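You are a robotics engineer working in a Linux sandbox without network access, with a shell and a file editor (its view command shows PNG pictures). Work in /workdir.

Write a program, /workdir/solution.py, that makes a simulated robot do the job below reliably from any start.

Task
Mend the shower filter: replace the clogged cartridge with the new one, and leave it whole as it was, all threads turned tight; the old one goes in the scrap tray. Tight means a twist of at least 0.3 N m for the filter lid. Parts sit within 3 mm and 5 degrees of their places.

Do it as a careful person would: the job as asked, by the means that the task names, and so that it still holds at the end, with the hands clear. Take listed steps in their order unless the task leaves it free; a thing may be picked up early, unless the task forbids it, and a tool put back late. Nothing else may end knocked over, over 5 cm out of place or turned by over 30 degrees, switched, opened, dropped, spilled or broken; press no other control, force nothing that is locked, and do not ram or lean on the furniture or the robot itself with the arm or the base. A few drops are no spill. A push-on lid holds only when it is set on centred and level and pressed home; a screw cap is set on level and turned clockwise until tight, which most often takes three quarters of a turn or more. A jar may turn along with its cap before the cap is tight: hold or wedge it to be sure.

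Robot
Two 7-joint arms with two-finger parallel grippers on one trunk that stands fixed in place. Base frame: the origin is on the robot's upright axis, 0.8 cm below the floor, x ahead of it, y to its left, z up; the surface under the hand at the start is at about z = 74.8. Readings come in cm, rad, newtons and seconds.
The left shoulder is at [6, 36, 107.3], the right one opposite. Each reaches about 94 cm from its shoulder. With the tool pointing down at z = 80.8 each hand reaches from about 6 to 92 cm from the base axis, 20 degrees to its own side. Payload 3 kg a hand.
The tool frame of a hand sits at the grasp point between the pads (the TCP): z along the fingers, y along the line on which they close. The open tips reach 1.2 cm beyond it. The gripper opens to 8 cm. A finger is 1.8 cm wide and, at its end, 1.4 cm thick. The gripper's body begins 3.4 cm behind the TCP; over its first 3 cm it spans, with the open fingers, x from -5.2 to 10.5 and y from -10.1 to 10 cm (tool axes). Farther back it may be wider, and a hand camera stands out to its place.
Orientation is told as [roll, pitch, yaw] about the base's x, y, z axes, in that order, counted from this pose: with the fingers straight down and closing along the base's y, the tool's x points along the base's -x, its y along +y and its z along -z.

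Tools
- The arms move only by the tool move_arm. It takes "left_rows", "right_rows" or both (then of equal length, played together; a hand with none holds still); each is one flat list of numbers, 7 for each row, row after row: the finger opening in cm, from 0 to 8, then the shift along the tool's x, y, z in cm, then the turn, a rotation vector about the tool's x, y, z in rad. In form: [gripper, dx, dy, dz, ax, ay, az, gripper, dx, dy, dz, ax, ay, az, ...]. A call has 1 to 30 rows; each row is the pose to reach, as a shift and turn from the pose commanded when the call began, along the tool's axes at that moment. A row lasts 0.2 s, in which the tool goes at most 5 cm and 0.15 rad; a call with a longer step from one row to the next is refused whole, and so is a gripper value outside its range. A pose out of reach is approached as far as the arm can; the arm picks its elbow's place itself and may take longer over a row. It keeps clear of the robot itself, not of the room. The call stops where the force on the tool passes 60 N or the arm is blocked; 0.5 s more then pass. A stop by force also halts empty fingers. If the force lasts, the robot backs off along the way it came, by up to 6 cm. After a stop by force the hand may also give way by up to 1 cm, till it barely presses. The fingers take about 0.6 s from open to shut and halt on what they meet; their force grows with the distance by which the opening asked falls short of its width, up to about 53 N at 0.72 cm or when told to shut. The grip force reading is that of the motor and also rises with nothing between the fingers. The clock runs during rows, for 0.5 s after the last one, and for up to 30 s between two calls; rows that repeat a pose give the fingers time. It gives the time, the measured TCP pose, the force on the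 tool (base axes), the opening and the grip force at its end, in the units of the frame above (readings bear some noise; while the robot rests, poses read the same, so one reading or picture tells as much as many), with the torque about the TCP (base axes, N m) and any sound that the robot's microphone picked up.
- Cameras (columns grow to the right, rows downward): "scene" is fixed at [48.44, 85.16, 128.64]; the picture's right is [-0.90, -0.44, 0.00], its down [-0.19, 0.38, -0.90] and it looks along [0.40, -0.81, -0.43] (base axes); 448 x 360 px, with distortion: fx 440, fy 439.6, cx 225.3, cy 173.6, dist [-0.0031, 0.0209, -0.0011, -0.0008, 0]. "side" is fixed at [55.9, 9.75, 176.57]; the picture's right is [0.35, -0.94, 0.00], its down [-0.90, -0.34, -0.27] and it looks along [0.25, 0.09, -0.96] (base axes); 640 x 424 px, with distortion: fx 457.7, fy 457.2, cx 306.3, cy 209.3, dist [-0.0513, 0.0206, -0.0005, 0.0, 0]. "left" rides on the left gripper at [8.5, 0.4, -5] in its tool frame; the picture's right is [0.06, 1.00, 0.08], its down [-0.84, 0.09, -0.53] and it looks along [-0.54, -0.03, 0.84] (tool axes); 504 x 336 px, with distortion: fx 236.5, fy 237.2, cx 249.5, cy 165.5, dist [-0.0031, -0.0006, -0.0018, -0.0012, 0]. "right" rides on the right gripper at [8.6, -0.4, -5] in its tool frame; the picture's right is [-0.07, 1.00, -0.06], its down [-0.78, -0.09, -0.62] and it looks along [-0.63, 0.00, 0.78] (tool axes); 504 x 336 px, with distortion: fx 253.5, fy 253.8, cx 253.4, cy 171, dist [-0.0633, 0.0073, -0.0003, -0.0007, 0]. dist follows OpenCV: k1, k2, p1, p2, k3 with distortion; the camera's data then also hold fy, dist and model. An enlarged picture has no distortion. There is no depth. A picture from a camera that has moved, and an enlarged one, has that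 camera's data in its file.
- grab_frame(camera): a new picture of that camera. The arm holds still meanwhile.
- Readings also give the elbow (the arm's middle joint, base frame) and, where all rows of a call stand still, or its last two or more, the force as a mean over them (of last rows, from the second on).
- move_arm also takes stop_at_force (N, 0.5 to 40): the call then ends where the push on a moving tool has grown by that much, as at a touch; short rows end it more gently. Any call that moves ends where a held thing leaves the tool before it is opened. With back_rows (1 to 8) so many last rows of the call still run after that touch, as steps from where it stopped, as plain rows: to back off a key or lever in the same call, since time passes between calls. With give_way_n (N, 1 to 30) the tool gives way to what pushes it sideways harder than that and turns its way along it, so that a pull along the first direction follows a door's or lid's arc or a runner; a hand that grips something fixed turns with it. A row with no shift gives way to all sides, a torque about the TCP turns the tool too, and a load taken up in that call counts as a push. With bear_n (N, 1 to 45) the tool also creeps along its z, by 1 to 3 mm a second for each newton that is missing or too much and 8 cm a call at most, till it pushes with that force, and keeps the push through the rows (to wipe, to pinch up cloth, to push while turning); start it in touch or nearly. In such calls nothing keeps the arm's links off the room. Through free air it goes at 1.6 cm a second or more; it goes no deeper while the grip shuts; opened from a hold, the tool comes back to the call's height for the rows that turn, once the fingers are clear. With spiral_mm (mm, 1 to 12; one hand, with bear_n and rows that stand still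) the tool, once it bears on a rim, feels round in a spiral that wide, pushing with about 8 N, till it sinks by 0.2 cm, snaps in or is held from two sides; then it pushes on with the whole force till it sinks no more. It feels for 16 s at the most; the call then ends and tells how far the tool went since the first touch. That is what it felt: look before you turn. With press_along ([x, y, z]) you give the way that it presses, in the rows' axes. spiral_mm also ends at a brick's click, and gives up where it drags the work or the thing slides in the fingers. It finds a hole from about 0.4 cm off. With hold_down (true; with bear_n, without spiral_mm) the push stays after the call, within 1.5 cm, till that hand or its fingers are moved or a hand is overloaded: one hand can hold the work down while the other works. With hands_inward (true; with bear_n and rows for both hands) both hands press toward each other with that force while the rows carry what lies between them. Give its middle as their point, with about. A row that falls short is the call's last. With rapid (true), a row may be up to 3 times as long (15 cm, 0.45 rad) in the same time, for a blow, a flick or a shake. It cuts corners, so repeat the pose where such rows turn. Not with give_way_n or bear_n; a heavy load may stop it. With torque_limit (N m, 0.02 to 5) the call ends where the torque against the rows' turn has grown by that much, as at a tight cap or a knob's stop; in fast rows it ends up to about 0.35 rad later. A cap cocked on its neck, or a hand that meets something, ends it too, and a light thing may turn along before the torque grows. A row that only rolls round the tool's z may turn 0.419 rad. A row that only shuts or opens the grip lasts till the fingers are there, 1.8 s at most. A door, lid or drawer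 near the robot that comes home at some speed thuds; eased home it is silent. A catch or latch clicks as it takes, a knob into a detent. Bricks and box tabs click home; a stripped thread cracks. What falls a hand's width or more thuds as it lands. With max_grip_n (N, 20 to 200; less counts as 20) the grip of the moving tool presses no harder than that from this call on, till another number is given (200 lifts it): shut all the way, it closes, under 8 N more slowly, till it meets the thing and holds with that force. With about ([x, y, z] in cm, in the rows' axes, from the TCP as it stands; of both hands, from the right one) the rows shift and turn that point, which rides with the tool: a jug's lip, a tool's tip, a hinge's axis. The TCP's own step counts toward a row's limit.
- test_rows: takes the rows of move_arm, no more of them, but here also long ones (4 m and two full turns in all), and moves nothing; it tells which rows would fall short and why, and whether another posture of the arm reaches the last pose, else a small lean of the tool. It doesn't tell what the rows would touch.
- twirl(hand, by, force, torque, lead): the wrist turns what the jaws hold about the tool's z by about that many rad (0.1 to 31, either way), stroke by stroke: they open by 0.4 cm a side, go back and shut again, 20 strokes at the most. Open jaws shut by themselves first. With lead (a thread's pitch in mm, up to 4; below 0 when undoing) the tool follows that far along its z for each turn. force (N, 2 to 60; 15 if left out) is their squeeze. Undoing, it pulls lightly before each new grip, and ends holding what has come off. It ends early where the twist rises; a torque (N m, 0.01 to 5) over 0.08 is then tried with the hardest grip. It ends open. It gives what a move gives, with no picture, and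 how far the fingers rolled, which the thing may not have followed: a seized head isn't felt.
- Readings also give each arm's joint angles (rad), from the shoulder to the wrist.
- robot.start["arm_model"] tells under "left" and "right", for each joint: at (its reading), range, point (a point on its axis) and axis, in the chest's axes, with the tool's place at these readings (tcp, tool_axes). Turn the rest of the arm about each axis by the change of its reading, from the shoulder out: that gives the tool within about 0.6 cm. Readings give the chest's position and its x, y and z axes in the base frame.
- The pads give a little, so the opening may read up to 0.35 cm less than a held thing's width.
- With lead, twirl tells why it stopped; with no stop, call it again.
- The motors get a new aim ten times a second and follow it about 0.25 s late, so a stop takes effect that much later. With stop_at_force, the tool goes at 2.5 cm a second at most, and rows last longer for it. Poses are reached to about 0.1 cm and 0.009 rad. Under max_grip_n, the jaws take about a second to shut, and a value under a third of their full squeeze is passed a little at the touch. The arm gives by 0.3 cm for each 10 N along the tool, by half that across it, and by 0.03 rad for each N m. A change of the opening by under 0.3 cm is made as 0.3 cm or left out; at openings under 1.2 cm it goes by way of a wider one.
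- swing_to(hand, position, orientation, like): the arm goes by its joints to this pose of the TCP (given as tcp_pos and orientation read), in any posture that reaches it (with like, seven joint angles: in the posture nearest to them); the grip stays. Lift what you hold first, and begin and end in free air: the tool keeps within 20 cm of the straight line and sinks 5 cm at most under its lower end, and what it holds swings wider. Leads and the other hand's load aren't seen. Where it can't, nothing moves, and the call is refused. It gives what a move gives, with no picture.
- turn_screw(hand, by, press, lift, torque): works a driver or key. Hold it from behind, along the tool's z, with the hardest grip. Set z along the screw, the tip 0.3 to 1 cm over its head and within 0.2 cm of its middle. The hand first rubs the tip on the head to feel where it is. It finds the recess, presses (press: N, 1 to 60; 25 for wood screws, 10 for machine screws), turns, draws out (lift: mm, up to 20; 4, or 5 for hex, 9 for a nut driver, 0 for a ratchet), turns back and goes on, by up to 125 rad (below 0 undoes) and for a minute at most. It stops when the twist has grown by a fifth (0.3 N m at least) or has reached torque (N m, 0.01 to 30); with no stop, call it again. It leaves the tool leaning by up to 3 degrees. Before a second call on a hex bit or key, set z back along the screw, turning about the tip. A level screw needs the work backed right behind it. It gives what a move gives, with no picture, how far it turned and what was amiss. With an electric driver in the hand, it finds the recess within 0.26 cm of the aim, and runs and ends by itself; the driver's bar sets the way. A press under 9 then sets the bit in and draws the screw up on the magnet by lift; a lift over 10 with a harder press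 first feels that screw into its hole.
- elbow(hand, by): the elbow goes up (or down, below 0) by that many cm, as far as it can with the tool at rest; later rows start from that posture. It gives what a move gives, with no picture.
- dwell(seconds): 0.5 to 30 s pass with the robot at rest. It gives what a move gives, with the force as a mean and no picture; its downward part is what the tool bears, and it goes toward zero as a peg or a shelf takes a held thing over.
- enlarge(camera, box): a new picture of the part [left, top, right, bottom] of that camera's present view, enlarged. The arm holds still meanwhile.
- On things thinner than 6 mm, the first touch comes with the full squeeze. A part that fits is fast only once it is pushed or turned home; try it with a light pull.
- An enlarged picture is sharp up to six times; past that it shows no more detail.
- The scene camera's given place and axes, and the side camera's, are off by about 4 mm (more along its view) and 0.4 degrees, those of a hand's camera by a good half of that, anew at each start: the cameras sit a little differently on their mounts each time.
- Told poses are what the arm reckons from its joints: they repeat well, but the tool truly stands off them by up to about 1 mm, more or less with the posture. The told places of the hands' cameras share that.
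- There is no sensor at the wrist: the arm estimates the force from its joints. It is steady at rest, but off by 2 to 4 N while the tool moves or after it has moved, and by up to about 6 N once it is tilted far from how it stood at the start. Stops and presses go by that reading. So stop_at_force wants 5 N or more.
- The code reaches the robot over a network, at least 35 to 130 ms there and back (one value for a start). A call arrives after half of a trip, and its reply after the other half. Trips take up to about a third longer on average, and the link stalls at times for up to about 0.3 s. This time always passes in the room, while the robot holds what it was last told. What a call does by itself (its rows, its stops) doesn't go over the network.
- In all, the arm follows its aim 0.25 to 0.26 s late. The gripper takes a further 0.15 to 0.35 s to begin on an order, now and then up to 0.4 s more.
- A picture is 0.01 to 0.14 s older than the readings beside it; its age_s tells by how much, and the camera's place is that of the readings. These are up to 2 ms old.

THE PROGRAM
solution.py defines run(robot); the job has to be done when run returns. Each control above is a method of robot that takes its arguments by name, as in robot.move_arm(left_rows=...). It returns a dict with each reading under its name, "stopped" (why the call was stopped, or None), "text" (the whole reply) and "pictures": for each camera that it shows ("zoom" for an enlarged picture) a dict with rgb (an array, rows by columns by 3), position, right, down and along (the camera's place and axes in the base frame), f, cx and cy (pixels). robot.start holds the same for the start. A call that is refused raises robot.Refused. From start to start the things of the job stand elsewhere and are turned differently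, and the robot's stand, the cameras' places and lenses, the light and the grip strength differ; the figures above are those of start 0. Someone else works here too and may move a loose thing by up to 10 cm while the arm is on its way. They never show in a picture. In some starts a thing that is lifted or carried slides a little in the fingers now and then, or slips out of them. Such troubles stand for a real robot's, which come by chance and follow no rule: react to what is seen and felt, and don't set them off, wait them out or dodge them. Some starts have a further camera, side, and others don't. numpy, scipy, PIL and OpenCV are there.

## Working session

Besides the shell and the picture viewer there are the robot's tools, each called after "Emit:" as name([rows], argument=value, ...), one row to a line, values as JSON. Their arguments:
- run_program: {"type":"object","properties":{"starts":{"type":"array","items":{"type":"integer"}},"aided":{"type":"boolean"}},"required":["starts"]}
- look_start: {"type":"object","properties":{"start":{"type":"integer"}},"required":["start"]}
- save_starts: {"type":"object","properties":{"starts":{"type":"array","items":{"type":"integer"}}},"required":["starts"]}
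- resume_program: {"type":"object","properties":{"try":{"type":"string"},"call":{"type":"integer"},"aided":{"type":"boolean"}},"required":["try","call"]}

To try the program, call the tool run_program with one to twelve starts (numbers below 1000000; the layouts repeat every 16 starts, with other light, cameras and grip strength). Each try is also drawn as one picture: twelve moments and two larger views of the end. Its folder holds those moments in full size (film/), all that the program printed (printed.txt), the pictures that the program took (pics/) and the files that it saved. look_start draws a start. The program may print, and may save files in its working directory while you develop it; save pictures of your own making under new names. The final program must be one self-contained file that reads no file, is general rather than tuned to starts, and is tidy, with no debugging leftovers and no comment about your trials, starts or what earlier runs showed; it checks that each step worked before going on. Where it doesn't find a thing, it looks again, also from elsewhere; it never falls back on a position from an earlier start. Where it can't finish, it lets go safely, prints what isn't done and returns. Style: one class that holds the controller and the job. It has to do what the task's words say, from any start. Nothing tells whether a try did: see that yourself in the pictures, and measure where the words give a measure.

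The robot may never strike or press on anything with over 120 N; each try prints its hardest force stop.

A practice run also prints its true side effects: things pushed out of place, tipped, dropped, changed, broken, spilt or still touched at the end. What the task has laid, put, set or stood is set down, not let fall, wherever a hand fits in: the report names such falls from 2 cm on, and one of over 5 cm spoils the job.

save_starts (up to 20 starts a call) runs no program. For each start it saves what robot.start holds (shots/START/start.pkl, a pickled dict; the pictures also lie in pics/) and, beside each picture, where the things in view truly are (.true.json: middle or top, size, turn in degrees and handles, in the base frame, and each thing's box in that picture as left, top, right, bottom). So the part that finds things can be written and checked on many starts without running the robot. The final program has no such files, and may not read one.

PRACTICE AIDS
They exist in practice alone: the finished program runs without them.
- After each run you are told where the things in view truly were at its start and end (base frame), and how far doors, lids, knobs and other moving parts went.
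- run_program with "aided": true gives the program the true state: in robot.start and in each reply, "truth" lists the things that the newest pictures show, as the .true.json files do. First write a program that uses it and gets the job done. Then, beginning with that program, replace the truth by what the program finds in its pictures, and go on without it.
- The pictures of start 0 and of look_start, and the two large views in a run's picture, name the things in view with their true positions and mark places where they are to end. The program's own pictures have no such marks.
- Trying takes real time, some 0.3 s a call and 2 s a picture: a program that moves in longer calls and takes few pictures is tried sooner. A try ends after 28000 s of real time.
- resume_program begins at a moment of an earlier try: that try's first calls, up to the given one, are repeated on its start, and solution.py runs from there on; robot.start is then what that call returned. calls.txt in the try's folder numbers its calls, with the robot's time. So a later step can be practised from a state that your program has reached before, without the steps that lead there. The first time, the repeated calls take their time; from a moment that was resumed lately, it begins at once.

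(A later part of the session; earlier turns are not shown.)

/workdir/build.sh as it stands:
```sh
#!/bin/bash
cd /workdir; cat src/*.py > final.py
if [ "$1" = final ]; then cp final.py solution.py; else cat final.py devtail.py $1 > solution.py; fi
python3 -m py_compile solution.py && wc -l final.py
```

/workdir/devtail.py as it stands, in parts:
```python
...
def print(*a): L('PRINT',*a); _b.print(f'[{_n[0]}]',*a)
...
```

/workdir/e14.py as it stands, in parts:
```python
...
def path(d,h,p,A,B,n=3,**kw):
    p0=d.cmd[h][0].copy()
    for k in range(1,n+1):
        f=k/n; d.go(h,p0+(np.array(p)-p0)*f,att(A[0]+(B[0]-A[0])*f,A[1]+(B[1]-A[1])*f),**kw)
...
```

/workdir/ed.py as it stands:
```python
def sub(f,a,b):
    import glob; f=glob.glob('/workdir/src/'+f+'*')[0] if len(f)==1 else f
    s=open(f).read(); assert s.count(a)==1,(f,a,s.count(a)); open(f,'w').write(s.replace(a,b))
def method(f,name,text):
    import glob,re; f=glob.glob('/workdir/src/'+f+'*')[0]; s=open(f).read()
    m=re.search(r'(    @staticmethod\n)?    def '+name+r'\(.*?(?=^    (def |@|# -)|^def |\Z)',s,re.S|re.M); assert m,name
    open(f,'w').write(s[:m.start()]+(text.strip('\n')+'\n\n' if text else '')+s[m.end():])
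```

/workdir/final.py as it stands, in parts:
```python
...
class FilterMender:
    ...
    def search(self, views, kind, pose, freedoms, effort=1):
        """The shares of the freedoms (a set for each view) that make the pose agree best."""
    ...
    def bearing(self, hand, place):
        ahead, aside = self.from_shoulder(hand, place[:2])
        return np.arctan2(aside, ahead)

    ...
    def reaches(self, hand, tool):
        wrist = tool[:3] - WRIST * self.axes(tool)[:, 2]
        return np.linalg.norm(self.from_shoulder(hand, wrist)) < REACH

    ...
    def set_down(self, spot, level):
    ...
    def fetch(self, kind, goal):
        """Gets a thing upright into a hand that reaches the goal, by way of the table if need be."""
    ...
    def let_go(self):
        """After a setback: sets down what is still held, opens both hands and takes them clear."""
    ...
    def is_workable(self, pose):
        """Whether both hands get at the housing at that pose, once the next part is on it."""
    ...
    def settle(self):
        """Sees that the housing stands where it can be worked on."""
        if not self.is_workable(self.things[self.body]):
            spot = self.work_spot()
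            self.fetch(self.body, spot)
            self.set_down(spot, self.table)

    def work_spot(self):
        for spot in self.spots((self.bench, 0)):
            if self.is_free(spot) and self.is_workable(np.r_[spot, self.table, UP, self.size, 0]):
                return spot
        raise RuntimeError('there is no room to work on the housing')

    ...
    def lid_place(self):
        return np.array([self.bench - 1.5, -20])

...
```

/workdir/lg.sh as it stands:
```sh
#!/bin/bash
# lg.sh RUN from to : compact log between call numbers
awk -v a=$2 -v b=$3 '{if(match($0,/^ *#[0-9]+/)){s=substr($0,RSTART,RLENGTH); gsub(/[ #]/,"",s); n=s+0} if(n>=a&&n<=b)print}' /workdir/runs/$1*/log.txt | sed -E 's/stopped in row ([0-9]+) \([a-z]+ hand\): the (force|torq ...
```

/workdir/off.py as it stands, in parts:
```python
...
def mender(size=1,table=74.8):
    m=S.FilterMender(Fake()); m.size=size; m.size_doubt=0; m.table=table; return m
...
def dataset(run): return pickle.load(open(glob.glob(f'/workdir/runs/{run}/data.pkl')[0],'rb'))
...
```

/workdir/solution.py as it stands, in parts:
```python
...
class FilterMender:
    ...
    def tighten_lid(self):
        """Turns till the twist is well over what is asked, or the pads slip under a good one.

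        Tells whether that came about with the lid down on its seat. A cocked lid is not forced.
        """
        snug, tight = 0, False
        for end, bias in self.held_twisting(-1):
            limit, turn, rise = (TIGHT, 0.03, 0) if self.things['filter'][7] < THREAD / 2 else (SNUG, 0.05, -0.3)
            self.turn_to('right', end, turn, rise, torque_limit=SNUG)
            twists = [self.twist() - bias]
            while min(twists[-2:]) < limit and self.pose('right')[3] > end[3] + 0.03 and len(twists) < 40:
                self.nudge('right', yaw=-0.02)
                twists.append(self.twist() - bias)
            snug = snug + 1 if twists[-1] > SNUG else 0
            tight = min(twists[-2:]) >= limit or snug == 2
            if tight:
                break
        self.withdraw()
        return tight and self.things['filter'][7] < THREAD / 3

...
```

Emit:
resume_program(try="061_start204", call=333)

```text
start 204: the program ran to its end; ended at 751 s after 0 calls; force stops 0; side effects: filter housing tipped; filter housing was pushed out of place; picture: runs/068_start204/film.png
truly, at the start (base frame, cm): new cartridge middle [77.1, 31.0, 80.8], turned 141.0 degrees; filter lid middle [79.7, 14.2, 85.8], turned -74.0 degrees; scrap tray top [83.2, -5.8, 76.4], turned 100.0 degrees; filter housing middle [79.7, 14.2, 80.1], turned -74.0 degrees; scrap tray middle [83.2, -5.8, 77.5], turned 100.0 degrees
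truly, at the end (base frame, cm): new cartridge middle [71.1, 5.7, 77.0], turned 163.0 degrees; filter lid middle [66.8, -15.5, 77.7], turned 144.0 degrees; clogged cartridge middle [63.9, -7.7, 77.6], turned -11.0 degrees; scrap tray top [83.2, -5.8, 76.4], turned 100.0 degrees; filter housing middle [64.2, -6.2, 77.7], turned -12.0 degrees; scrap tray middle [83.2, -5.8, 77.5], turned 100.0 degrees; shower filter kit board middle [82.0, 11.6, 75.5], turned -85.0 degrees
[0] None ['taken']
```

```bash
cd /workdir && cat > hook_209.py <<'E'
def _hook(m):
    m.table=74.12; m.size=0.975; m.size_doubt=0; m.home=np.array([80.27,11.22]); m.bench=80.27-14.5; m.tray=np.array([82.25,-8.04]); m.body='loaded'
    m.mounts={'right':np.array([[-.02,-.09,.07],[.0008,.0008,-.0051]]),'left':np.array([[-.23,.03,-.32],[.0005,-.0065,.0017]])}
    m.let_go()
    a=m.attempt
    m.attempt=lambda step: True if m.stage<3 else a(step)
E
./build.sh hook_209.py; for r in runs/060* runs/062*; do grep -A14 "> put_on new" $r/log.txt >/dev/null; awk '/> put_on new/{f=1} f&&/= fit flank/{g=1} g&&/> release/{print "";exit} g&&/^ *#/{t=substr($2,2); if(p)printf "%.1f ",t-p; p=t}' $r/log.txt; done | head -20
```

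```text
1226 final.py
2.7 1.4 2.0 2.3 
2.7 1.4 1.9 2.4 
5.4 1.1 1.3 1.9 2.3 
2.7 1.4 5.3 2.1 2.3 
5.2 1.3 1.7 1.9 
5.3 1.7 1.0 1.2 
2.7 1.3 5.5 1.9 2.5 
2.8 1.3 1.9 2.4 
2.7 1.3 5.6 2.3 
2.7 1.6 5.3 1.8 2.5 
5.4 1.3 1.3 1.5 
5.3 1.1 1.3 1.9 2.3 
5.4 1.1 1.3 1.9 2.4 
2.6 1.2 5.4 2.1 2.3 
2.6 1.3 5.3 1.8 2.2 
4.0 -668.3 673.5 -673.5 682.6 3.0 -685.6 690.9 -690.9 698.5 4.0 -702.5 707.7 -707.7 713.5 1.9 -715.4 716.5 2.6 -719.1 721.5 1.2 -722.7 726.4 -726.4 727.9 -727.9 731.8 1.1 -732.9 734.2 2.4 1.4 -738.0 739.5 1.1 1.4 1.9 4.4 2.2 2.0 -752.5 0.0 760.7 2.0 -762.7 767.9 -767.9 780.9 -780.9 786.1 -786.1 790.8 1.6 -792.4 795.0 0.9 2.9 1.4 0.9 0.8 0.8 0.9 0.9 0.8 0.8 0.8 0.9 0.8 1.0 1.0 2.3 2.7 3.8 -819.4 820.6 2.5 -823.1 825.0 1.2 -826.2 830.7 -830.7 832.7 3.6 1.3 5.3 
```

Emit:
resume_program(try="061_start209", call=415)

```text
start 209: the program ran to its end; ended at 1272 s after 174 calls; force stops 0; side effects: none; picture: runs/069_start209/film.png
truly, at the start (base frame, cm): new cartridge middle [77.6, 34.0, 80.0], turned 126.0 degrees; filter lid middle [80.3, 11.2, 85.1], turned 141.0 degrees; scrap tray top [82.5, -8.2, 75.7], turned 93.0 degrees; scrap tray middle [82.5, -8.2, 76.8], turned 93.0 degrees
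truly, at the end (base frame, cm): new cartridge middle [80.5, 11.0, 80.8], turned 123.0 degrees; filter lid middle [80.4, 11.1, 84.9], turned -88.0 degrees; clogged cartridge middle [82.3, -8.0, 80.4], turned -118.0 degrees; scrap tray top [82.5, -8.2, 75.7], turned 93.0 degrees; filter housing middle [80.4, 11.1, 79.3], turned -93.0 degrees; shower filter kit board middle [82.5, 10.3, 74.8], turned -87.0 degrees; scrap tray middle [82.5, -8.2, 76.8], turned 93.0 degrees
[174] The filter is mended.
```

```bash
cd /workdir && cat > mc.py <<'E'
from off import *
import collections
rng=np.random.default_rng(0); lay={}
for r in glob.glob('runs/05[68]*')+glob.glob('runs/06[02]*'):
    s=int(r.split('start')[1])%16
    if s not in lay:
        T=dataset(r[5:])[8]['truth']; T0=dataset(r[5:])[0]['truth']
        lay[s]=[np.array(x['centre'][:2]) for x in(T0['filter lid'],T0['new cartridge'],T0['scrap tray'])]
def P(xy,z=74.8,lie=False):
    h=rng.uniform(0,7); return np.r_[xy,z+2.5,np.cos(h),np.sin(h),0,1,0] if lie else np.r_[xy,z,0,0,1,1,0]
def mv(r=10): a=rng.uniform(0,7); return rng.uniform(3,r)*np.array([np.cos(a),np.sin(a)])
def room(m):
    if m.is_workable(m.things[m.body]): return 'ok'
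    try: m.work_spot(); return 'move'
    except RuntimeError: return 'NONE'
C=collections.defaultdict(collections.Counter)
for s,(f,n,t) in lay.items():
    m=mender(1); m.bench=f[0]-14.5; m.tray=t; m.things={'filter':P(f,76),'new':P(n,76)}; w=m.work_spot(); L=m.lid_place()
    for i in range(8):
        for name,stage,body,things,tray in [
            ('0 new',0,'filter',dict(filter=P(f,76),new=P(n+mv(),76)),t),
            ('0 filter',0,'filter',dict(filter=P(f+mv(),76),new=P(n,76)),t),
            ('0 fallen',0,'filter',dict(filter=P(w+(f-w)*rng.random()+mv(5),lie=True),new=P(n,76)),t),
            ('1 body',1,'clogged',dict(clogged=P(w+mv()),lid=P(L),new=P(n,76)),t),
            ('1 lid',1,'clogged',dict(clogged=P(w),lid=P(L+mv()),new=P(n,76)),t),
            ('1 tray',1,'clogged',dict(clogged=P(w),lid=P(L),new=P(n,76)),t+mv()),
            ('1 fallen',1,'clogged',dict(clogged=P(w+mv(5),lie=True),lid=P(L),new=P(n,76)),t),
            ('2 body',2,'housing',dict(housing=P(w+mv()),lid=P(L),new=P(n,76),old=P(t,76.4)),t),
            ('2 fallen',2,'housing',dict(housing=P(w+mv(5),lie=True),lid=P(L),new=P(w+mv(12),lie=True),old=P(t,76.4)),t),
            ('3 body',3,'loaded',dict(loaded=P(w+mv()),lid=P(w+mv(15)),old=P(t,76.4)),t)]:
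            m.stage,m.body,m.things,m.tray=stage,body,things,tray; C[name][room(m)]+=1
print(len(lay))
for k,v in C.items(): print(k,dict(v))
E
time python3 mc.py
```

```text
16
0 new {'move': 128}
0 filter {'move': 128}
0 fallen {'move': 128}
1 body {'move': 71, 'ok': 57}
1 lid {'move': 16, 'ok': 112}
1 tray {'ok': 99, 'move': 29}
1 fallen {'move': 125, 'NONE': 3}
2 body {'ok': 57, 'move': 71}
2 fallen {'NONE': 15, 'move': 113}
3 body {'move': 56, 'ok': 72}
real	0m7.579s
user	0m6.427s
sys	0m0.345s
```

```bash
cd /workdir && python3 - <<'E'
from ed import *
sub('f',"""            spot = self.work_spot()
            self.fetch(self.body, spot)
            self.set_down(spot, self.table)
""","""            self.fetch(self.body, np.array([self.bench, 0]))
            self.set_down(self.work_spot(), self.table)
""")
E
./build.sh final && sed -i "s/    try: m.work_spot(); return 'move'/    del m.things[m.body]\n    try: m.work_spot(); return 'move'/" mc.py && python3 mc.py | grep -i "fallen\|NONE"; python3 - <<'E'
import sys; sys.path.insert(0,'/workdir')
from off import *
m=mender(1)
for b in (63,66,68.5,70): print(b,[m.reaches('left',np.r_[b,0,86,m.bearing('left',np.r_[b,0]),0,l]) for l in (0,.3)])
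E
```

```text
1225 final.py
0 fallen {'move': 128}
1 fallen {'move': 128}
2 fallen {'move': 127, 'NONE': 1}
63 [np.True_, np.True_]
66 [np.True_, np.True_]
68.5 [np.True_, np.True_]
70 [np.True_, np.True_]
```

```bash
cd /workdir && ./lg.sh 062_start210 283 299 175 | head -50; echo ...; ./lg.sh 062_start210 328 346 175 | head -50
```

```text
#283 t619.9 l n1 [82.6 22.21 88.06] [0.005 -0.153 -0.171] F [0.8 0.7 3.7] tw 0.03 o 7.99 
#284 t622.3 l n9 [82.57 22.18 83.6] [-0.002 -0.148 -0.18] F [-1.8 3.0 1.4] tw 0.03 o 7.99 
#285 pic left
= fit_resting new ([82.53 22.16 76.16 UP 0.92 0.00],0.50) truth@285 [82.5 22.1] foot 76.1 tilt 0 yaw -123.0
#286 t624.5 l n3 [82.56 22.17 83.62] [0.0 -0.148 -0.18] F [-2.2 2.9 3.3] tw 0.04 o 4.2 
> lift
#287 t625.8 l n3 [82.53 22.17 85.11] [-0.002 -0.148 -0.18] F [-1.0 2.7 -2.3] tw 0.08 o 4.2 
#288 pic left
= fit new ([82.49 22.21 77.68 UP 0.92 0.00],0.46) truth@288 [82.4 22.1] foot 77.6 tilt 1 yaw -123.0
= fit new ([82.04 22.30 77.49 0.07 -0.01 1.00 0.92 0.00],0.45) truth@288 [82.4 22.1] foot 77.6 tilt 1 yaw -123.0
#289 t631.7 l n24 [69.64 5.83 88.25] [0.0 -0.152 -0.183] F [-0.5 1.3 -2.3] tw 0.15 o 4.06 
#290 t634.3 l n10 [65.11 -0.14 91.9] [0.003 -0.145 -0.183] F [1.8 1.5 -1.7] tw 0.03 o 4.06 
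#291 pic left
= fit new ([65.12 0.08 84.27 0.00 -0.00 1.00 0.92 0.00],0.15) truth@291 [65.7 -0.3] foot 82.6 tilt 3 yaw -112.0
= fit new ([65.98 -0.19 82.83 -0.05 0.01 1.00 0.92 0.00],0.43) truth@291 [65.7 -0.3] foot 82.6 tilt 3 yaw -112.0
PRINT Setback: the new cartridge has slid to the fingertips.
> let_go
#292 t635.8 l n3 [65.11 -0.14 91.9] [0.003 -0.145 -0.183] F [1.8 1.4 -1.8] tw 0.06 o 4.06 
#293 pic left
= fit new ([66.01 -0.18 82.81 -0.05 0.01 1.00 0.92 0.00],0.43) truth@293 [65.7 -0.3] foot 82.6 tilt 3 yaw -112.0
= fit new ([66.01 -0.18 82.81 -0.05 0.01 1.00 0.92 0.00],0.43) truth@293 [65.7 -0.3] foot 82.6 tilt 3 yaw -112.0
> set_down [67.15 8.00] 74.95
#294 t639.9 l n15 [66.76 8.08 86.87] [0.001 -0.096 -0.482] F [-1.4 1.6 -0.7] tw 0.06 o 4.06 
#295 pic left
= fit new ([67.22 7.90 77.72 -0.00 0.00 1.00 0.92 0.00],0.50) truth@295 [67.1 7.9] foot 77.7 tilt 1 yaw -129.0
= fit new ([67.25 7.89 77.72 -0.01 0.00 1.00 0.92 0.00],0.50) truth@295 [67.1 7.9] foot 77.7 tilt 1 yaw -129.0
#296 t641.2 l n2 [66.73 8.15 86.86] [0.0 -0.087 -0.48] F [-2.1 0.5 -0.7] tw 0.07 o 4.06 
#297 t644.2 l n18 [66.79 8.23 84.11] [0.0 -0.087 -0.48] F [-1.9 2.1 1.1] tw 0.01 o 4.06 STOP12 force
#298 t645.6 l n13 [66.7 8.16 84.12] [-0.002 -0.094 -0.48] F [-1.3 1.5 2.8] tw 0.04 o 4.06 STOP3 force
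> release new [67.13 7.97 74.97 -0.00 0.00 1.00 0.92 0.00]
#299 t647.2 l n3 [66.71 8.16 84.12] [-0.002 -0.094 -0.48] F [-0.8 1.1 1.7] tw 0.01 o 7.97 
...
#328 pic left
= fit_resting new ([67.13 8.00 75.00 UP 0.92 0.00],0.52) truth@328 [67.0 7.9] foot 74.9 tilt 0 yaw -129.0
#329 t721.5 l n3 [67.27 7.97 82.35] [0.005 -0.003 -0.731] F [-1.1 2.4 2.7] tw -0.16 o 4.2 
> lift
#330 t722.7 l n3 [67.25 7.96 85.09] [0.004 -0.003 -0.731] F [0.4 -1.1 0.2] tw 0.08 o 4.2 
#331 pic left
= fit new ([67.20 8.09 77.77 -0.00 -0.00 1.00 0.92 0.00],0.48) truth@331 [67.1 8.0] foot 77.7 tilt 0 yaw -129.0
= fit new ([67.21 8.09 77.82 -0.01 0.00 1.00 0.92 0.00],0.49) truth@331 [67.1 8.0] foot 77.7 tilt 0 yaw -129.0
#332 t726.4 l n14 [65.29 0.02 91.7] [0.005 0.003 -0.731] F [-0.7 1.3 2.3] tw -0.03 o 4.08 
#333 pic left
= fit new ([65.22 0.20 84.40 0.00 -0.01 1.00 0.92 0.00],0.08) truth@333 [65.2 0.1] foot 81.7 tilt 2 yaw -130.0
= fit new ([65.13 0.30 81.90 0.03 -0.03 1.00 0.92 0.00],0.49) truth@333 [65.2 0.1] foot 81.7 tilt 2 yaw -130.0
PRINT Setback: the new cartridge has slid to the fingertips.
> let_go
#334 t727.9 l n3 [65.27 0.02 91.69] [0.005 0.003 -0.731] F [-0.5 1.1 0.8] tw -0.03 o 4.08 
#335 pic left
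= fit new ([65.13 0.31 81.90 0.03 -0.03 1.00 0.92 0.00],0.50) truth@335 [65.2 0.1] foot 81.7 tilt 2 yaw -130.0
= fit new ([65.14 0.30 81.90 0.03 -0.03 1.00 0.92 0.00],0.50) truth@335 [65.2 0.1] foot 81.7 tilt 2 yaw -130.0
> set_down [67.15 -8.00] 74.95
#336 t731.8 l n15 [67.32 -7.87 89.1] [0.011 -0.056 -0.735] F [-0.5 6.0 22.2] tw -0.18 o 4.08 
#337 t732.9 l n2 [67.07 -8.05 87.53] [0.0 -0.038 -0.73] F [0.4 6.0 23.4] tw -0.16 o 4.08 
#338 pic left
= fit new ([67.28 -8.18 77.64 -0.00 0.00 1.00 0.92 0.00],0.26) truth@338 [67.0 -8.0] foot 77.6 tilt 2 yaw -130.0
= fit new ([66.78 -7.72 77.76 0.04 -0.04 1.00 0.92 0.00],0.33) truth@338 [67.0 -8.0] foot 77.6 tilt 2 yaw -130.0
#339 t734.2 l n2 [66.9 -7.99 87.29] [-0.004 -0.089 -0.728] F [1.5 2.3 18.3] tw -0.14 o 4.08 
#340 t736.6 l n17 [66.89 -8.03 85.59] [-0.007 -0.094 -0.724] F [-0.2 0.7 2.7] tw -0.13 o 4.08 STOP8 force
#341 t738.0 l n17 [66.94 -8.01 85.59] [-0.007 -0.093 -0.724] F [-0.4 0.8 0.6] tw -0.08 o 4.08 STOP4 force
#342 pic left
= fit new ([67.08 -8.15 75.79 0.01 0.00 1.00 0.92 0.00],0.29) truth@342 [66.9 -8.1] foot 75.7 tilt 1 yaw -129.0
= fit new ([67.09 -8.15 75.75 0.01 -0.00 1.00 0.92 0.00],0.30) truth@342 [66.9 -8.1] foot 75.7 tilt 1 yaw -129.0
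PRINT While setting down: something is in the way under the new cartridge.
#343 t739.5 l n3 [66.95 -8.06 85.6] [-0.007 -0.094 -0.724] F [-0.5 0.7 0.1] tw -0.09 o 4.08 
#344 t740.6 l n17 [66.93 -8.06 85.59] [-0.007 -0.094 -0.724] F [0.2 0.4 -0.6] tw -0.02 o 4.08 STOP2 force
#345 t742.0 l n24 [66.99 -8.09 85.59] [-0.007 -0.094 -0.724] F [-0.3 -0.2 -0.6] tw -0.03 o 4.08 STOP4 force
#346 t743.9 l n3 [66.9 -8.04 85.59] [-0.007 -0.094 -0.724] F [0.4 0.1 1.5] tw 0.00 o 7.97 
```

```bash
cd /workdir && python3 - <<'E'
from ed import *
sub('f',"""            if tight:
                break
""","""            if tight:
                print(f'The lid has taken a twist of {twists[-1]:.2f} N m.')
                break
""")
E
./build.sh final; cp -r src src_070; md5sum solution.py
```

```text
1226 final.py
f4b8638fd9a71010bb7320d8a3690888  solution.py
```

Emit:
run_program(starts=[212,213,214,215,216,217,218,219,224,225,226,227])

```text
start 212: the program ran to its end; ended at 1049 s after 494 calls; force stops 0; side effects: none; picture: runs/070_start212/film.png
truly, at the start (base frame, cm): new cartridge middle [75.3, 31.4, 80.3], turned -102.0 degrees; filter lid middle [80.3, 11.8, 85.5], turned 15.0 degrees; scrap tray top [83.8, -3.6, 75.9], turned 97.0 degrees; scrap tray middle [83.8, -3.6, 77.0], turned 97.0 degrees; filter housing middle [80.3, 11.8, 79.6], turned -76.0 degrees
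truly, at the end (base frame, cm): new cartridge middle [80.3, 11.6, 81.2], turned -108.0 degrees; filter lid middle [80.3, 11.6, 85.4], turned -25.0 degrees; clogged cartridge middle [84.2, -3.6, 80.7], turned -110.0 degrees; scrap tray top [83.8, -3.6, 75.9], turned 97.0 degrees; filter housing middle [80.3, 11.6, 79.6], turned -81.0 degrees; shower filter kit board middle [81.3, 14.1, 75.0], turned -83.0 degrees
The lid has taken a twist of 1.19 N m.
The filter is mended.

start 213: the program ran to its end; ended at 1146 s after 536 calls; force stops 0; side effects: none; picture: runs/070_start213/film.png
truly, at the start (base frame, cm): new cartridge middle [79.8, 30.0, 79.4], turned -106.0 degrees; filter lid middle [79.2, 4.7, 84.8], turned 161.0 degrees; scrap tray top [82.2, -10.7, 74.9], turned 85.0 degrees; scrap tray middle [82.2, -10.7, 76.0], turned 85.0 degrees
truly, at the end (base frame, cm): new cartridge middle [79.4, 4.6, 80.2], turned -113.0 degrees; filter lid middle [79.4, 4.6, 84.6], turned -81.0 degrees; clogged cartridge middle [81.7, -10.5, 79.8], turned -107.0 degrees; scrap tray top [82.2, -10.7, 74.9], turned 85.0 degrees; scrap tray middle [82.2, -10.7, 76.0], turned 85.0 degrees; filter housing middle [79.4, 4.6, 78.6], turned -98.0 degrees; shower filter kit board middle [82.8, 5.9, 73.9], turned -89.0 degrees
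The lid has taken a twist of 1.19 N m.
Setback: the filter has slipped out.
The filter is mended.

start 214: the program ran to its end; ended at 1123 s after 526 calls; force stops 0; side effects: none; picture: runs/070_start214/film.png
truly, at the start (base frame, cm): new cartridge middle [76.8, 35.2, 80.9], turned 50.0 degrees; filter lid middle [80.2, 11.2, 85.9], turned -70.0 degrees; scrap tray top [83.8, -4.3, 76.5], turned 98.0 degrees; filter housing middle [80.2, 11.2, 80.1], turned -70.0 degrees
truly, at the end (base frame, cm): new cartridge middle [80.4, 11.4, 81.7], turned 32.0 degrees; filter lid middle [80.3, 11.4, 85.9], turned -48.0 degrees; clogged cartridge middle [84.0, -4.1, 81.3], turned -95.0 degrees; scrap tray top [83.8, -4.3, 76.5], turned 98.0 degrees; filter housing middle [80.3, 11.4, 80.1], turned -88.0 degrees; shower filter kit board middle [82.6, 12.6, 75.5], turned -84.0 degrees
Setback: the lid is not where it was.
The lid has taken a twist of 0.72 N m.
The filter is mended.

start 215: the program ran to its end; ended at 1118 s after 550 calls; force stops 0; side effects: none; picture: runs/070_start215/film.png
truly, at the start (base frame, cm): new cartridge middle [76.7, 28.5, 79.3], turned 9.0 degrees; filter lid middle [77.9, 3.6, 84.2], turned 36.0 degrees; scrap tray top [82.1, -13.1, 75.2], turned 104.0 degrees; filter housing middle [77.9, 3.7, 78.6], turned -88.0 degrees; scrap tray middle [82.1, -13.1, 76.4], turned 104.0 degrees; shower filter kit board middle [81.5, 6.0, 74.1], turned -87.0 degrees
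truly, at the end (base frame, cm): new cartridge middle [78.0, 3.4, 80.1], turned -30.0 degrees; filter lid middle [78.0, 3.5, 84.1], turned 8.0 degrees; clogged cartridge middle [81.8, -13.1, 79.7], turned -54.0 degrees; scrap tray top [82.1, -13.1, 75.2], turned 104.0 degrees; scrap tray middle [82.1, -13.1, 76.4], turned 104.0 degrees; filter housing middle [78.0, 3.5, 78.6], turned -91.0 degrees; shower filter kit board middle [81.5, 6.0, 74.1], turned -87.0 degrees
The lid has taken a twist of 1.32 N m.
The filter is mended.

start 216: the program ran to its end; ended at 1024 s after 479 calls; force stops 0; side effects: none; picture: runs/070_start216/film.png
truly, at the start (base frame, cm): new cartridge middle [81.4, 13.1, 78.9], turned 65.0 degrees; filter lid middle [80.6, -5.6, 83.4], turned -91.0 degrees; scrap tray top [82.7, -21.6, 74.9], turned 85.0 degrees; scrap tray middle [82.7, -21.6, 76.0], turned 85.0 degrees; filter housing middle [80.6, -5.6, 78.2], turned -91.0 degrees
truly, at the end (base frame, cm): new cartridge middle [81.0, -5.9, 79.6], turned 50.0 degrees; filter lid middle [80.9, -5.9, 83.4], turned -70.0 degrees; clogged cartridge middle [82.2, -22.0, 79.2], turned -91.0 degrees; scrap tray top [82.8, -21.6, 74.9], turned 85.0 degrees; scrap tray middle [82.8, -21.6, 76.0], turned 85.0 degrees; filter housing middle [80.9, -5.9, 78.2], turned -105.0 degrees
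Setback: the lid is not where it was.
The lid has taken a twist of 1.33 N m.
The filter is mended.

start 217: the program ran to its end; ended at 1164 s after 530 calls; force stops 0; side effects: none; picture: runs/070_start217/film.png
truly, at the start (base frame, cm): new cartridge middle [81.7, 11.7, 79.1], turned -171.0 degrees; filter lid middle [82.8, -11.8, 84.0], turned -101.0 degrees; scrap tray top [83.7, -25.8, 74.8], turned 88.0 degrees; scrap tray middle [83.7, -25.8, 76.0], turned 88.0 degrees
truly, at the end (base frame, cm): new cartridge middle [82.9, -12.0, 79.9], turned 175.0 degrees; filter lid middle [82.8, -11.9, 84.0], turned -99.0 degrees; clogged cartridge middle [83.2, -25.8, 79.5], turned -118.0 degrees; scrap tray top [83.7, -25.8, 74.8], turned 88.0 degrees; scrap tray middle [83.7, -25.8, 76.0], turned 88.0 degrees; filter housing middle [82.8, -11.9, 78.4], turned -113.0 degrees; shower filter kit board middle [85.5, -9.1, 73.8], turned -90.0 degrees
The lid has taken a twist of 1.01 N m.
The filter is mended.

start 218: the program ran to its end; ended at 1037 s after 471 calls; force stops 0; side effects: none; picture: runs/070_start218/film.png
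truly, at the start (base frame, cm): new cartridge middle [77.6, 28.0, 80.5], turned 4.0 degrees; filter lid middle [79.0, 11.5, 85.6], turned -81.0 degrees; scrap tray top [82.5, -7.2, 76.1], turned -100.0 degrees; scrap tray middle [82.5, -7.2, 77.2], turned -100.0 degrees; filter housing middle [79.0, 11.5, 79.8], turned -81.0 degrees
truly, at the end (base frame, cm): new cartridge middle [79.0, 11.3, 81.4], turned -2.0 degrees; filter lid middle [78.9, 11.4, 85.6], turned -47.0 degrees; clogged cartridge middle [82.6, -7.1, 80.9], turned -99.0 degrees; scrap tray top [82.6, -7.2, 76.1], turned -100.0 degrees; filter housing middle [78.9, 11.4, 79.8], turned -90.0 degrees; shower filter kit board middle [81.8, 9.2, 75.1], turned -87.0 degrees; scrap tray middle [82.6, -7.2, 77.2], turned -100.0 degrees
Setback: the lid is not where it was.
The lid has taken a twist of 0.81 N m.
The filter is mended.

start 219: the program ran to its end; ended at 1020 s after 471 calls; force stops 0; side effects: none; picture: runs/070_start219/film.png
truly, at the start (base frame, cm): new cartridge middle [76.8, 33.8, 80.1], turned 164.0 degrees; filter lid middle [78.4, 13.7, 85.2], turned -12.0 degrees; scrap tray top [84.0, -6.3, 75.6], turned 91.0 degrees; scrap tray middle [84.0, -6.3, 76.8], turned 91.0 degrees; filter housing middle [78.4, 13.7, 79.3], turned -76.0 degrees; shower filter kit board middle [81.6, 12.5, 74.6], turned -84.0 degrees
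truly, at the end (base frame, cm): new cartridge middle [78.5, 13.7, 80.9], turned 160.0 degrees; filter lid middle [78.4, 13.7, 85.1], turned -63.0 degrees; clogged cartridge middle [83.6, -6.1, 80.5], turned -92.0 degrees; scrap tray top [84.0, -6.3, 75.6], turned 91.0 degrees; filter housing middle [78.4, 13.7, 79.3], turned -76.0 degrees; shower filter kit board middle [81.6, 12.5, 74.6], turned -84.0 degrees; scrap tray middle [84.0, -6.3, 76.8], turned 91.0 degrees
Setback: the lid has slipped out.
The lid has taken a twist of 1.08 N m.
The filter is mended.

start 224: the program ran to its end; ended at 1032 s after 483 calls; force stops 0; side effects: none; picture: runs/070_start224/film.png
truly, at the start (base frame, cm): new cartridge middle [74.9, 33.3, 80.8], turned -83.0 degrees; filter lid middle [78.9, 15.1, 86.1], turned -121.0 degrees; scrap tray top [82.0, -5.0, 76.4], turned 97.0 degrees; scrap tray middle [82.0, -5.0, 77.6], turned 97.0 degrees; filter housing middle [78.9, 15.1, 80.1], turned -74.0 degrees
truly, at the end (base frame, cm): new cartridge middle [79.0, 15.1, 81.7], turned -106.0 degrees; filter lid middle [79.0, 15.0, 85.8], turned -52.0 degrees; clogged cartridge middle [82.3, -4.7, 81.2], turned -73.0 degrees; scrap tray top [82.0, -5.0, 76.4], turned 97.0 degrees; filter housing middle [79.0, 15.0, 80.1], turned -69.0 degrees; shower filter kit board middle [81.0, 12.8, 75.4], turned -83.0 degrees; scrap tray middle [82.0, -5.0, 77.6], turned 97.0 degrees
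The lid has taken a twist of 1.19 N m.
The filter is mended.

start 225: the program ran to its end; ended at 992 s after 474 calls; force stops 0; side effects: none; picture: runs/070_start225/film.png
truly, at the start (base frame, cm): new cartridge middle [77.6, 34.0, 80.0], turned 126.0 degrees; filter lid middle [80.3, 11.2, 85.1], turned 141.0 degrees; scrap tray top [82.5, -8.2, 75.7], turned 93.0 degrees; scrap tray middle [82.5, -8.2, 76.8], turned 93.0 degrees; filter housing middle [80.3, 11.2, 79.3], turned -101.0 degrees
truly, at the end (base frame, cm): new cartridge middle [80.3, 11.3, 80.8], turned 93.0 degrees; filter lid middle [80.2, 11.3, 84.9], turned -104.0 degrees; clogged cartridge middle [82.3, -8.0, 80.4], turned -119.0 degrees; scrap tray top [82.5, -8.2, 75.7], turned 93.0 degrees; filter housing middle [80.2, 11.3, 79.3], turned -134.0 degrees; shower filter kit board middle [82.5, 10.3, 74.8], turned -87.0 degrees; scrap tray middle [82.5, -8.2, 76.8], turned 93.0 degrees
The lid has taken a twist of 1.42 N m.
The filter is mended.

start 226: the program ran to its end; ended at 1184 s after 563 calls; force stops 0; side effects: none; picture: runs/070_start226/film.png
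truly, at the start (base frame, cm): new cartridge middle [82.5, 22.1, 80.6], turned -123.0 degrees; filter lid middle [80.1, 5.9, 85.3], turned -106.0 degrees; scrap tray top [84.3, -12.0, 76.5], turned 87.0 degrees; filter housing middle [80.1, 5.9, 79.9], turned -106.0 degrees; shower filter kit board middle [84.0, 4.3, 75.5], turned -89.0 degrees; scrap tray middle [84.3, -12.0, 77.7], turned 87.0 degrees
truly, at the end (base frame, cm): new cartridge middle [80.3, 5.5, 81.4], turned -176.0 degrees; filter lid middle [80.2, 5.5, 85.3], turned -135.0 degrees; clogged cartridge middle [84.3, -11.9, 81.0], turned -121.0 degrees; scrap tray top [84.3, -12.0, 76.5], turned 87.0 degrees; scrap tray middle [84.3, -12.0, 77.7], turned 87.0 degrees; filter housing middle [80.2, 5.5, 79.9], turned -157.0 degrees
The lid has taken a twist of 1.19 N m.
The filter is mended.

start 227: the program ran to its end; ended at 1072 s after 502 calls; force stops 0; side effects: none; picture: runs/070_start227/film.png
truly, at the start (base frame, cm): new cartridge middle [77.5, 32.2, 79.8], turned -42.0 degrees; filter lid middle [80.3, 14.0, 84.2], turned -85.0 degrees; scrap tray top [84.3, -2.3, 75.9], turned 97.0 degrees; scrap tray middle [84.3, -2.3, 76.9], turned 97.0 degrees; filter housing middle [80.3, 14.0, 79.1], turned -85.0 degrees
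truly, at the end (base frame, cm): new cartridge middle [80.3, 13.9, 80.5], turned -46.0 degrees; filter lid middle [80.3, 14.0, 84.2], turned -65.0 degrees; clogged cartridge middle [84.0, -2.0, 80.1], turned -119.0 degrees; scrap tray top [84.3, -2.3, 75.9], turned 97.0 degrees; filter housing middle [80.3, 14.0, 79.1], turned -90.0 degrees; shower filter kit board middle [82.7, 13.7, 74.9], turned -84.0 degrees
Setback: the lid is not where it was.
The lid has taken a twist of 1.30 N m.
The filter is mended.
```

View /workdir/runs/070_start226/film.png

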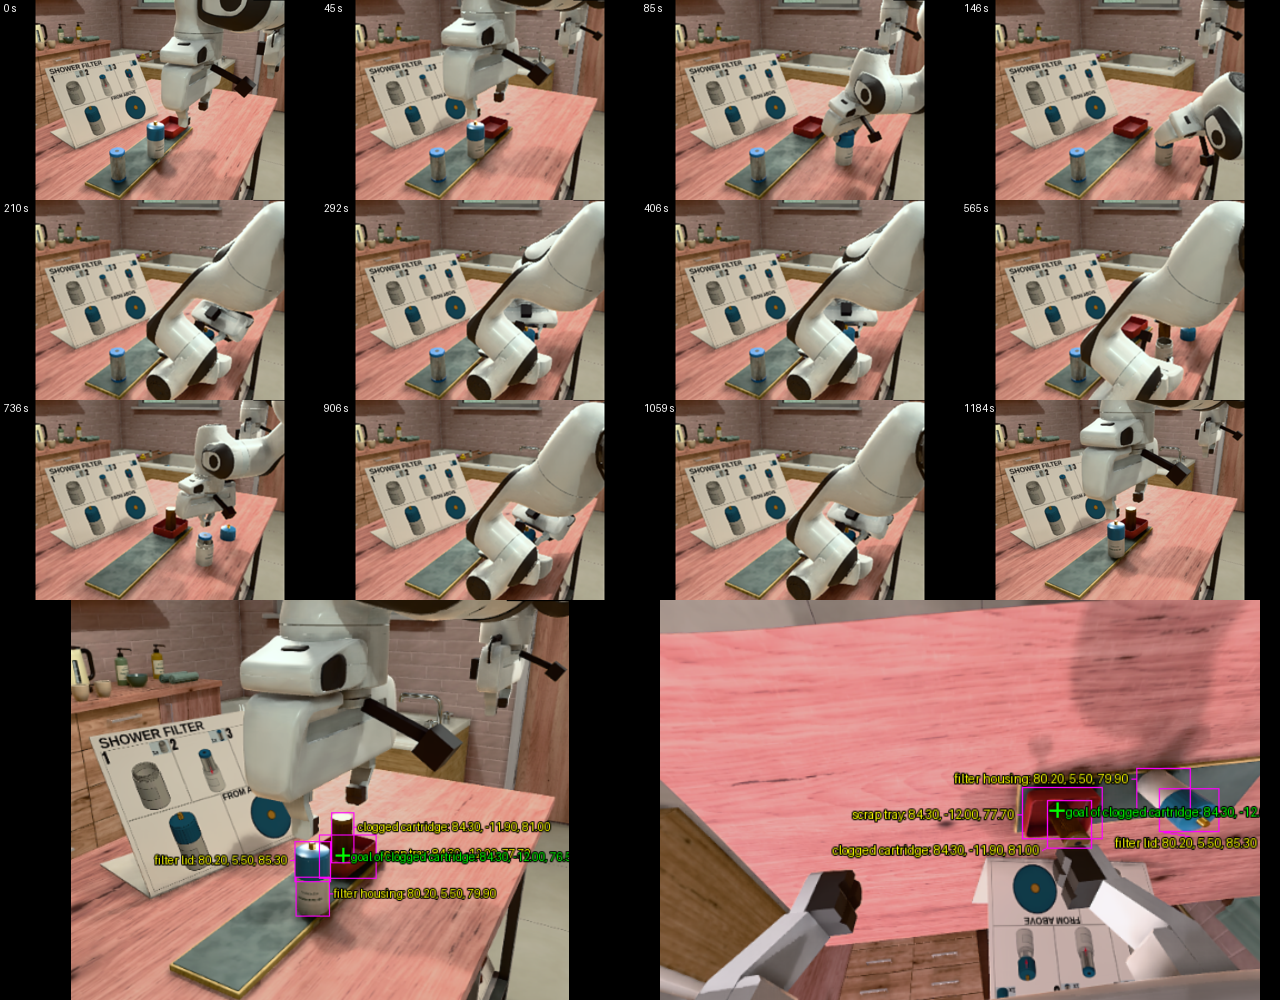

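```bash
cd /workdir && python3 - <<'E'
import glob,re
for r in sorted(glob.glob('runs/060*')+glob.glob('runs/062*')):
    y=y0=None; out=[]
    for l in open(r+'/log.txt'):
        m=re.search(r'= fit\w* (filter|clogged|housing|loaded|flank) .*?tilt \d+ yaw (-?\d+)',l)
        if m:
            y=int(m[2]); y0=y if y0 is None else y0
        m=re.match(r' *> (open_filter|discard_old|insert_new|close_filter|tighten_lid|put_back)',l)
        if m: out.append(f'{m[1][:3]}{(y-y0+180)%360-180}')
    print(r[-3:],*out,'end',(y-y0+180)%360-180)
E
```

```text
126 ope0 dis3 ins3 clo-5 tig-58 put-60 end -60
136 ope0 dis0 ins15 clo23 clo23 tig14 put12 end 12
139 ope0 dis2 ins2 clo3 tig0 put4 end 4
141 ope0 dis3 ins-3 clo-4 tig-7 put-8 end -8
147 ope0 dis-1 ins-3 clo-4 tig-17 clo-17 tig-17 put-18 end -18
150 ope0 ope0 dis46 ins46 clo46 tig44 put45 end 45
151 ope1 dis-2 dis-2 ins-2 clo-2 tig-11 put-11 end -11
152 ope0 dis0 ins0 clo0 clo-50 clo-50 tig-51 put-52 end -52
153 ope2 dis3 ins3 clo3 tig-5 put-10 end -10
154 ope0 dis-3 ins-3 clo-3 tig-26 put-34 end -34
155 ope0 dis0 ins1 clo1 clo-43 tig-43 put-44 end -44
156 ope0 dis1 ins1 clo2 clo1 tig-1 put-1 end -1
204 ope0 ope3 dis3 ins4 clo4 clo4 tig2 put3 end 3
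205 ope-10 dis-11 ins-11 clo-12 clo-12 tig-21 put-20 end -19
209 ope0 dis1 ins1 clo0 tig-5 put-7 end -7
210 ope0 dis-2 ins-2 ins-2 ins-1 clo-1 tig-7 put-8 end -8
```

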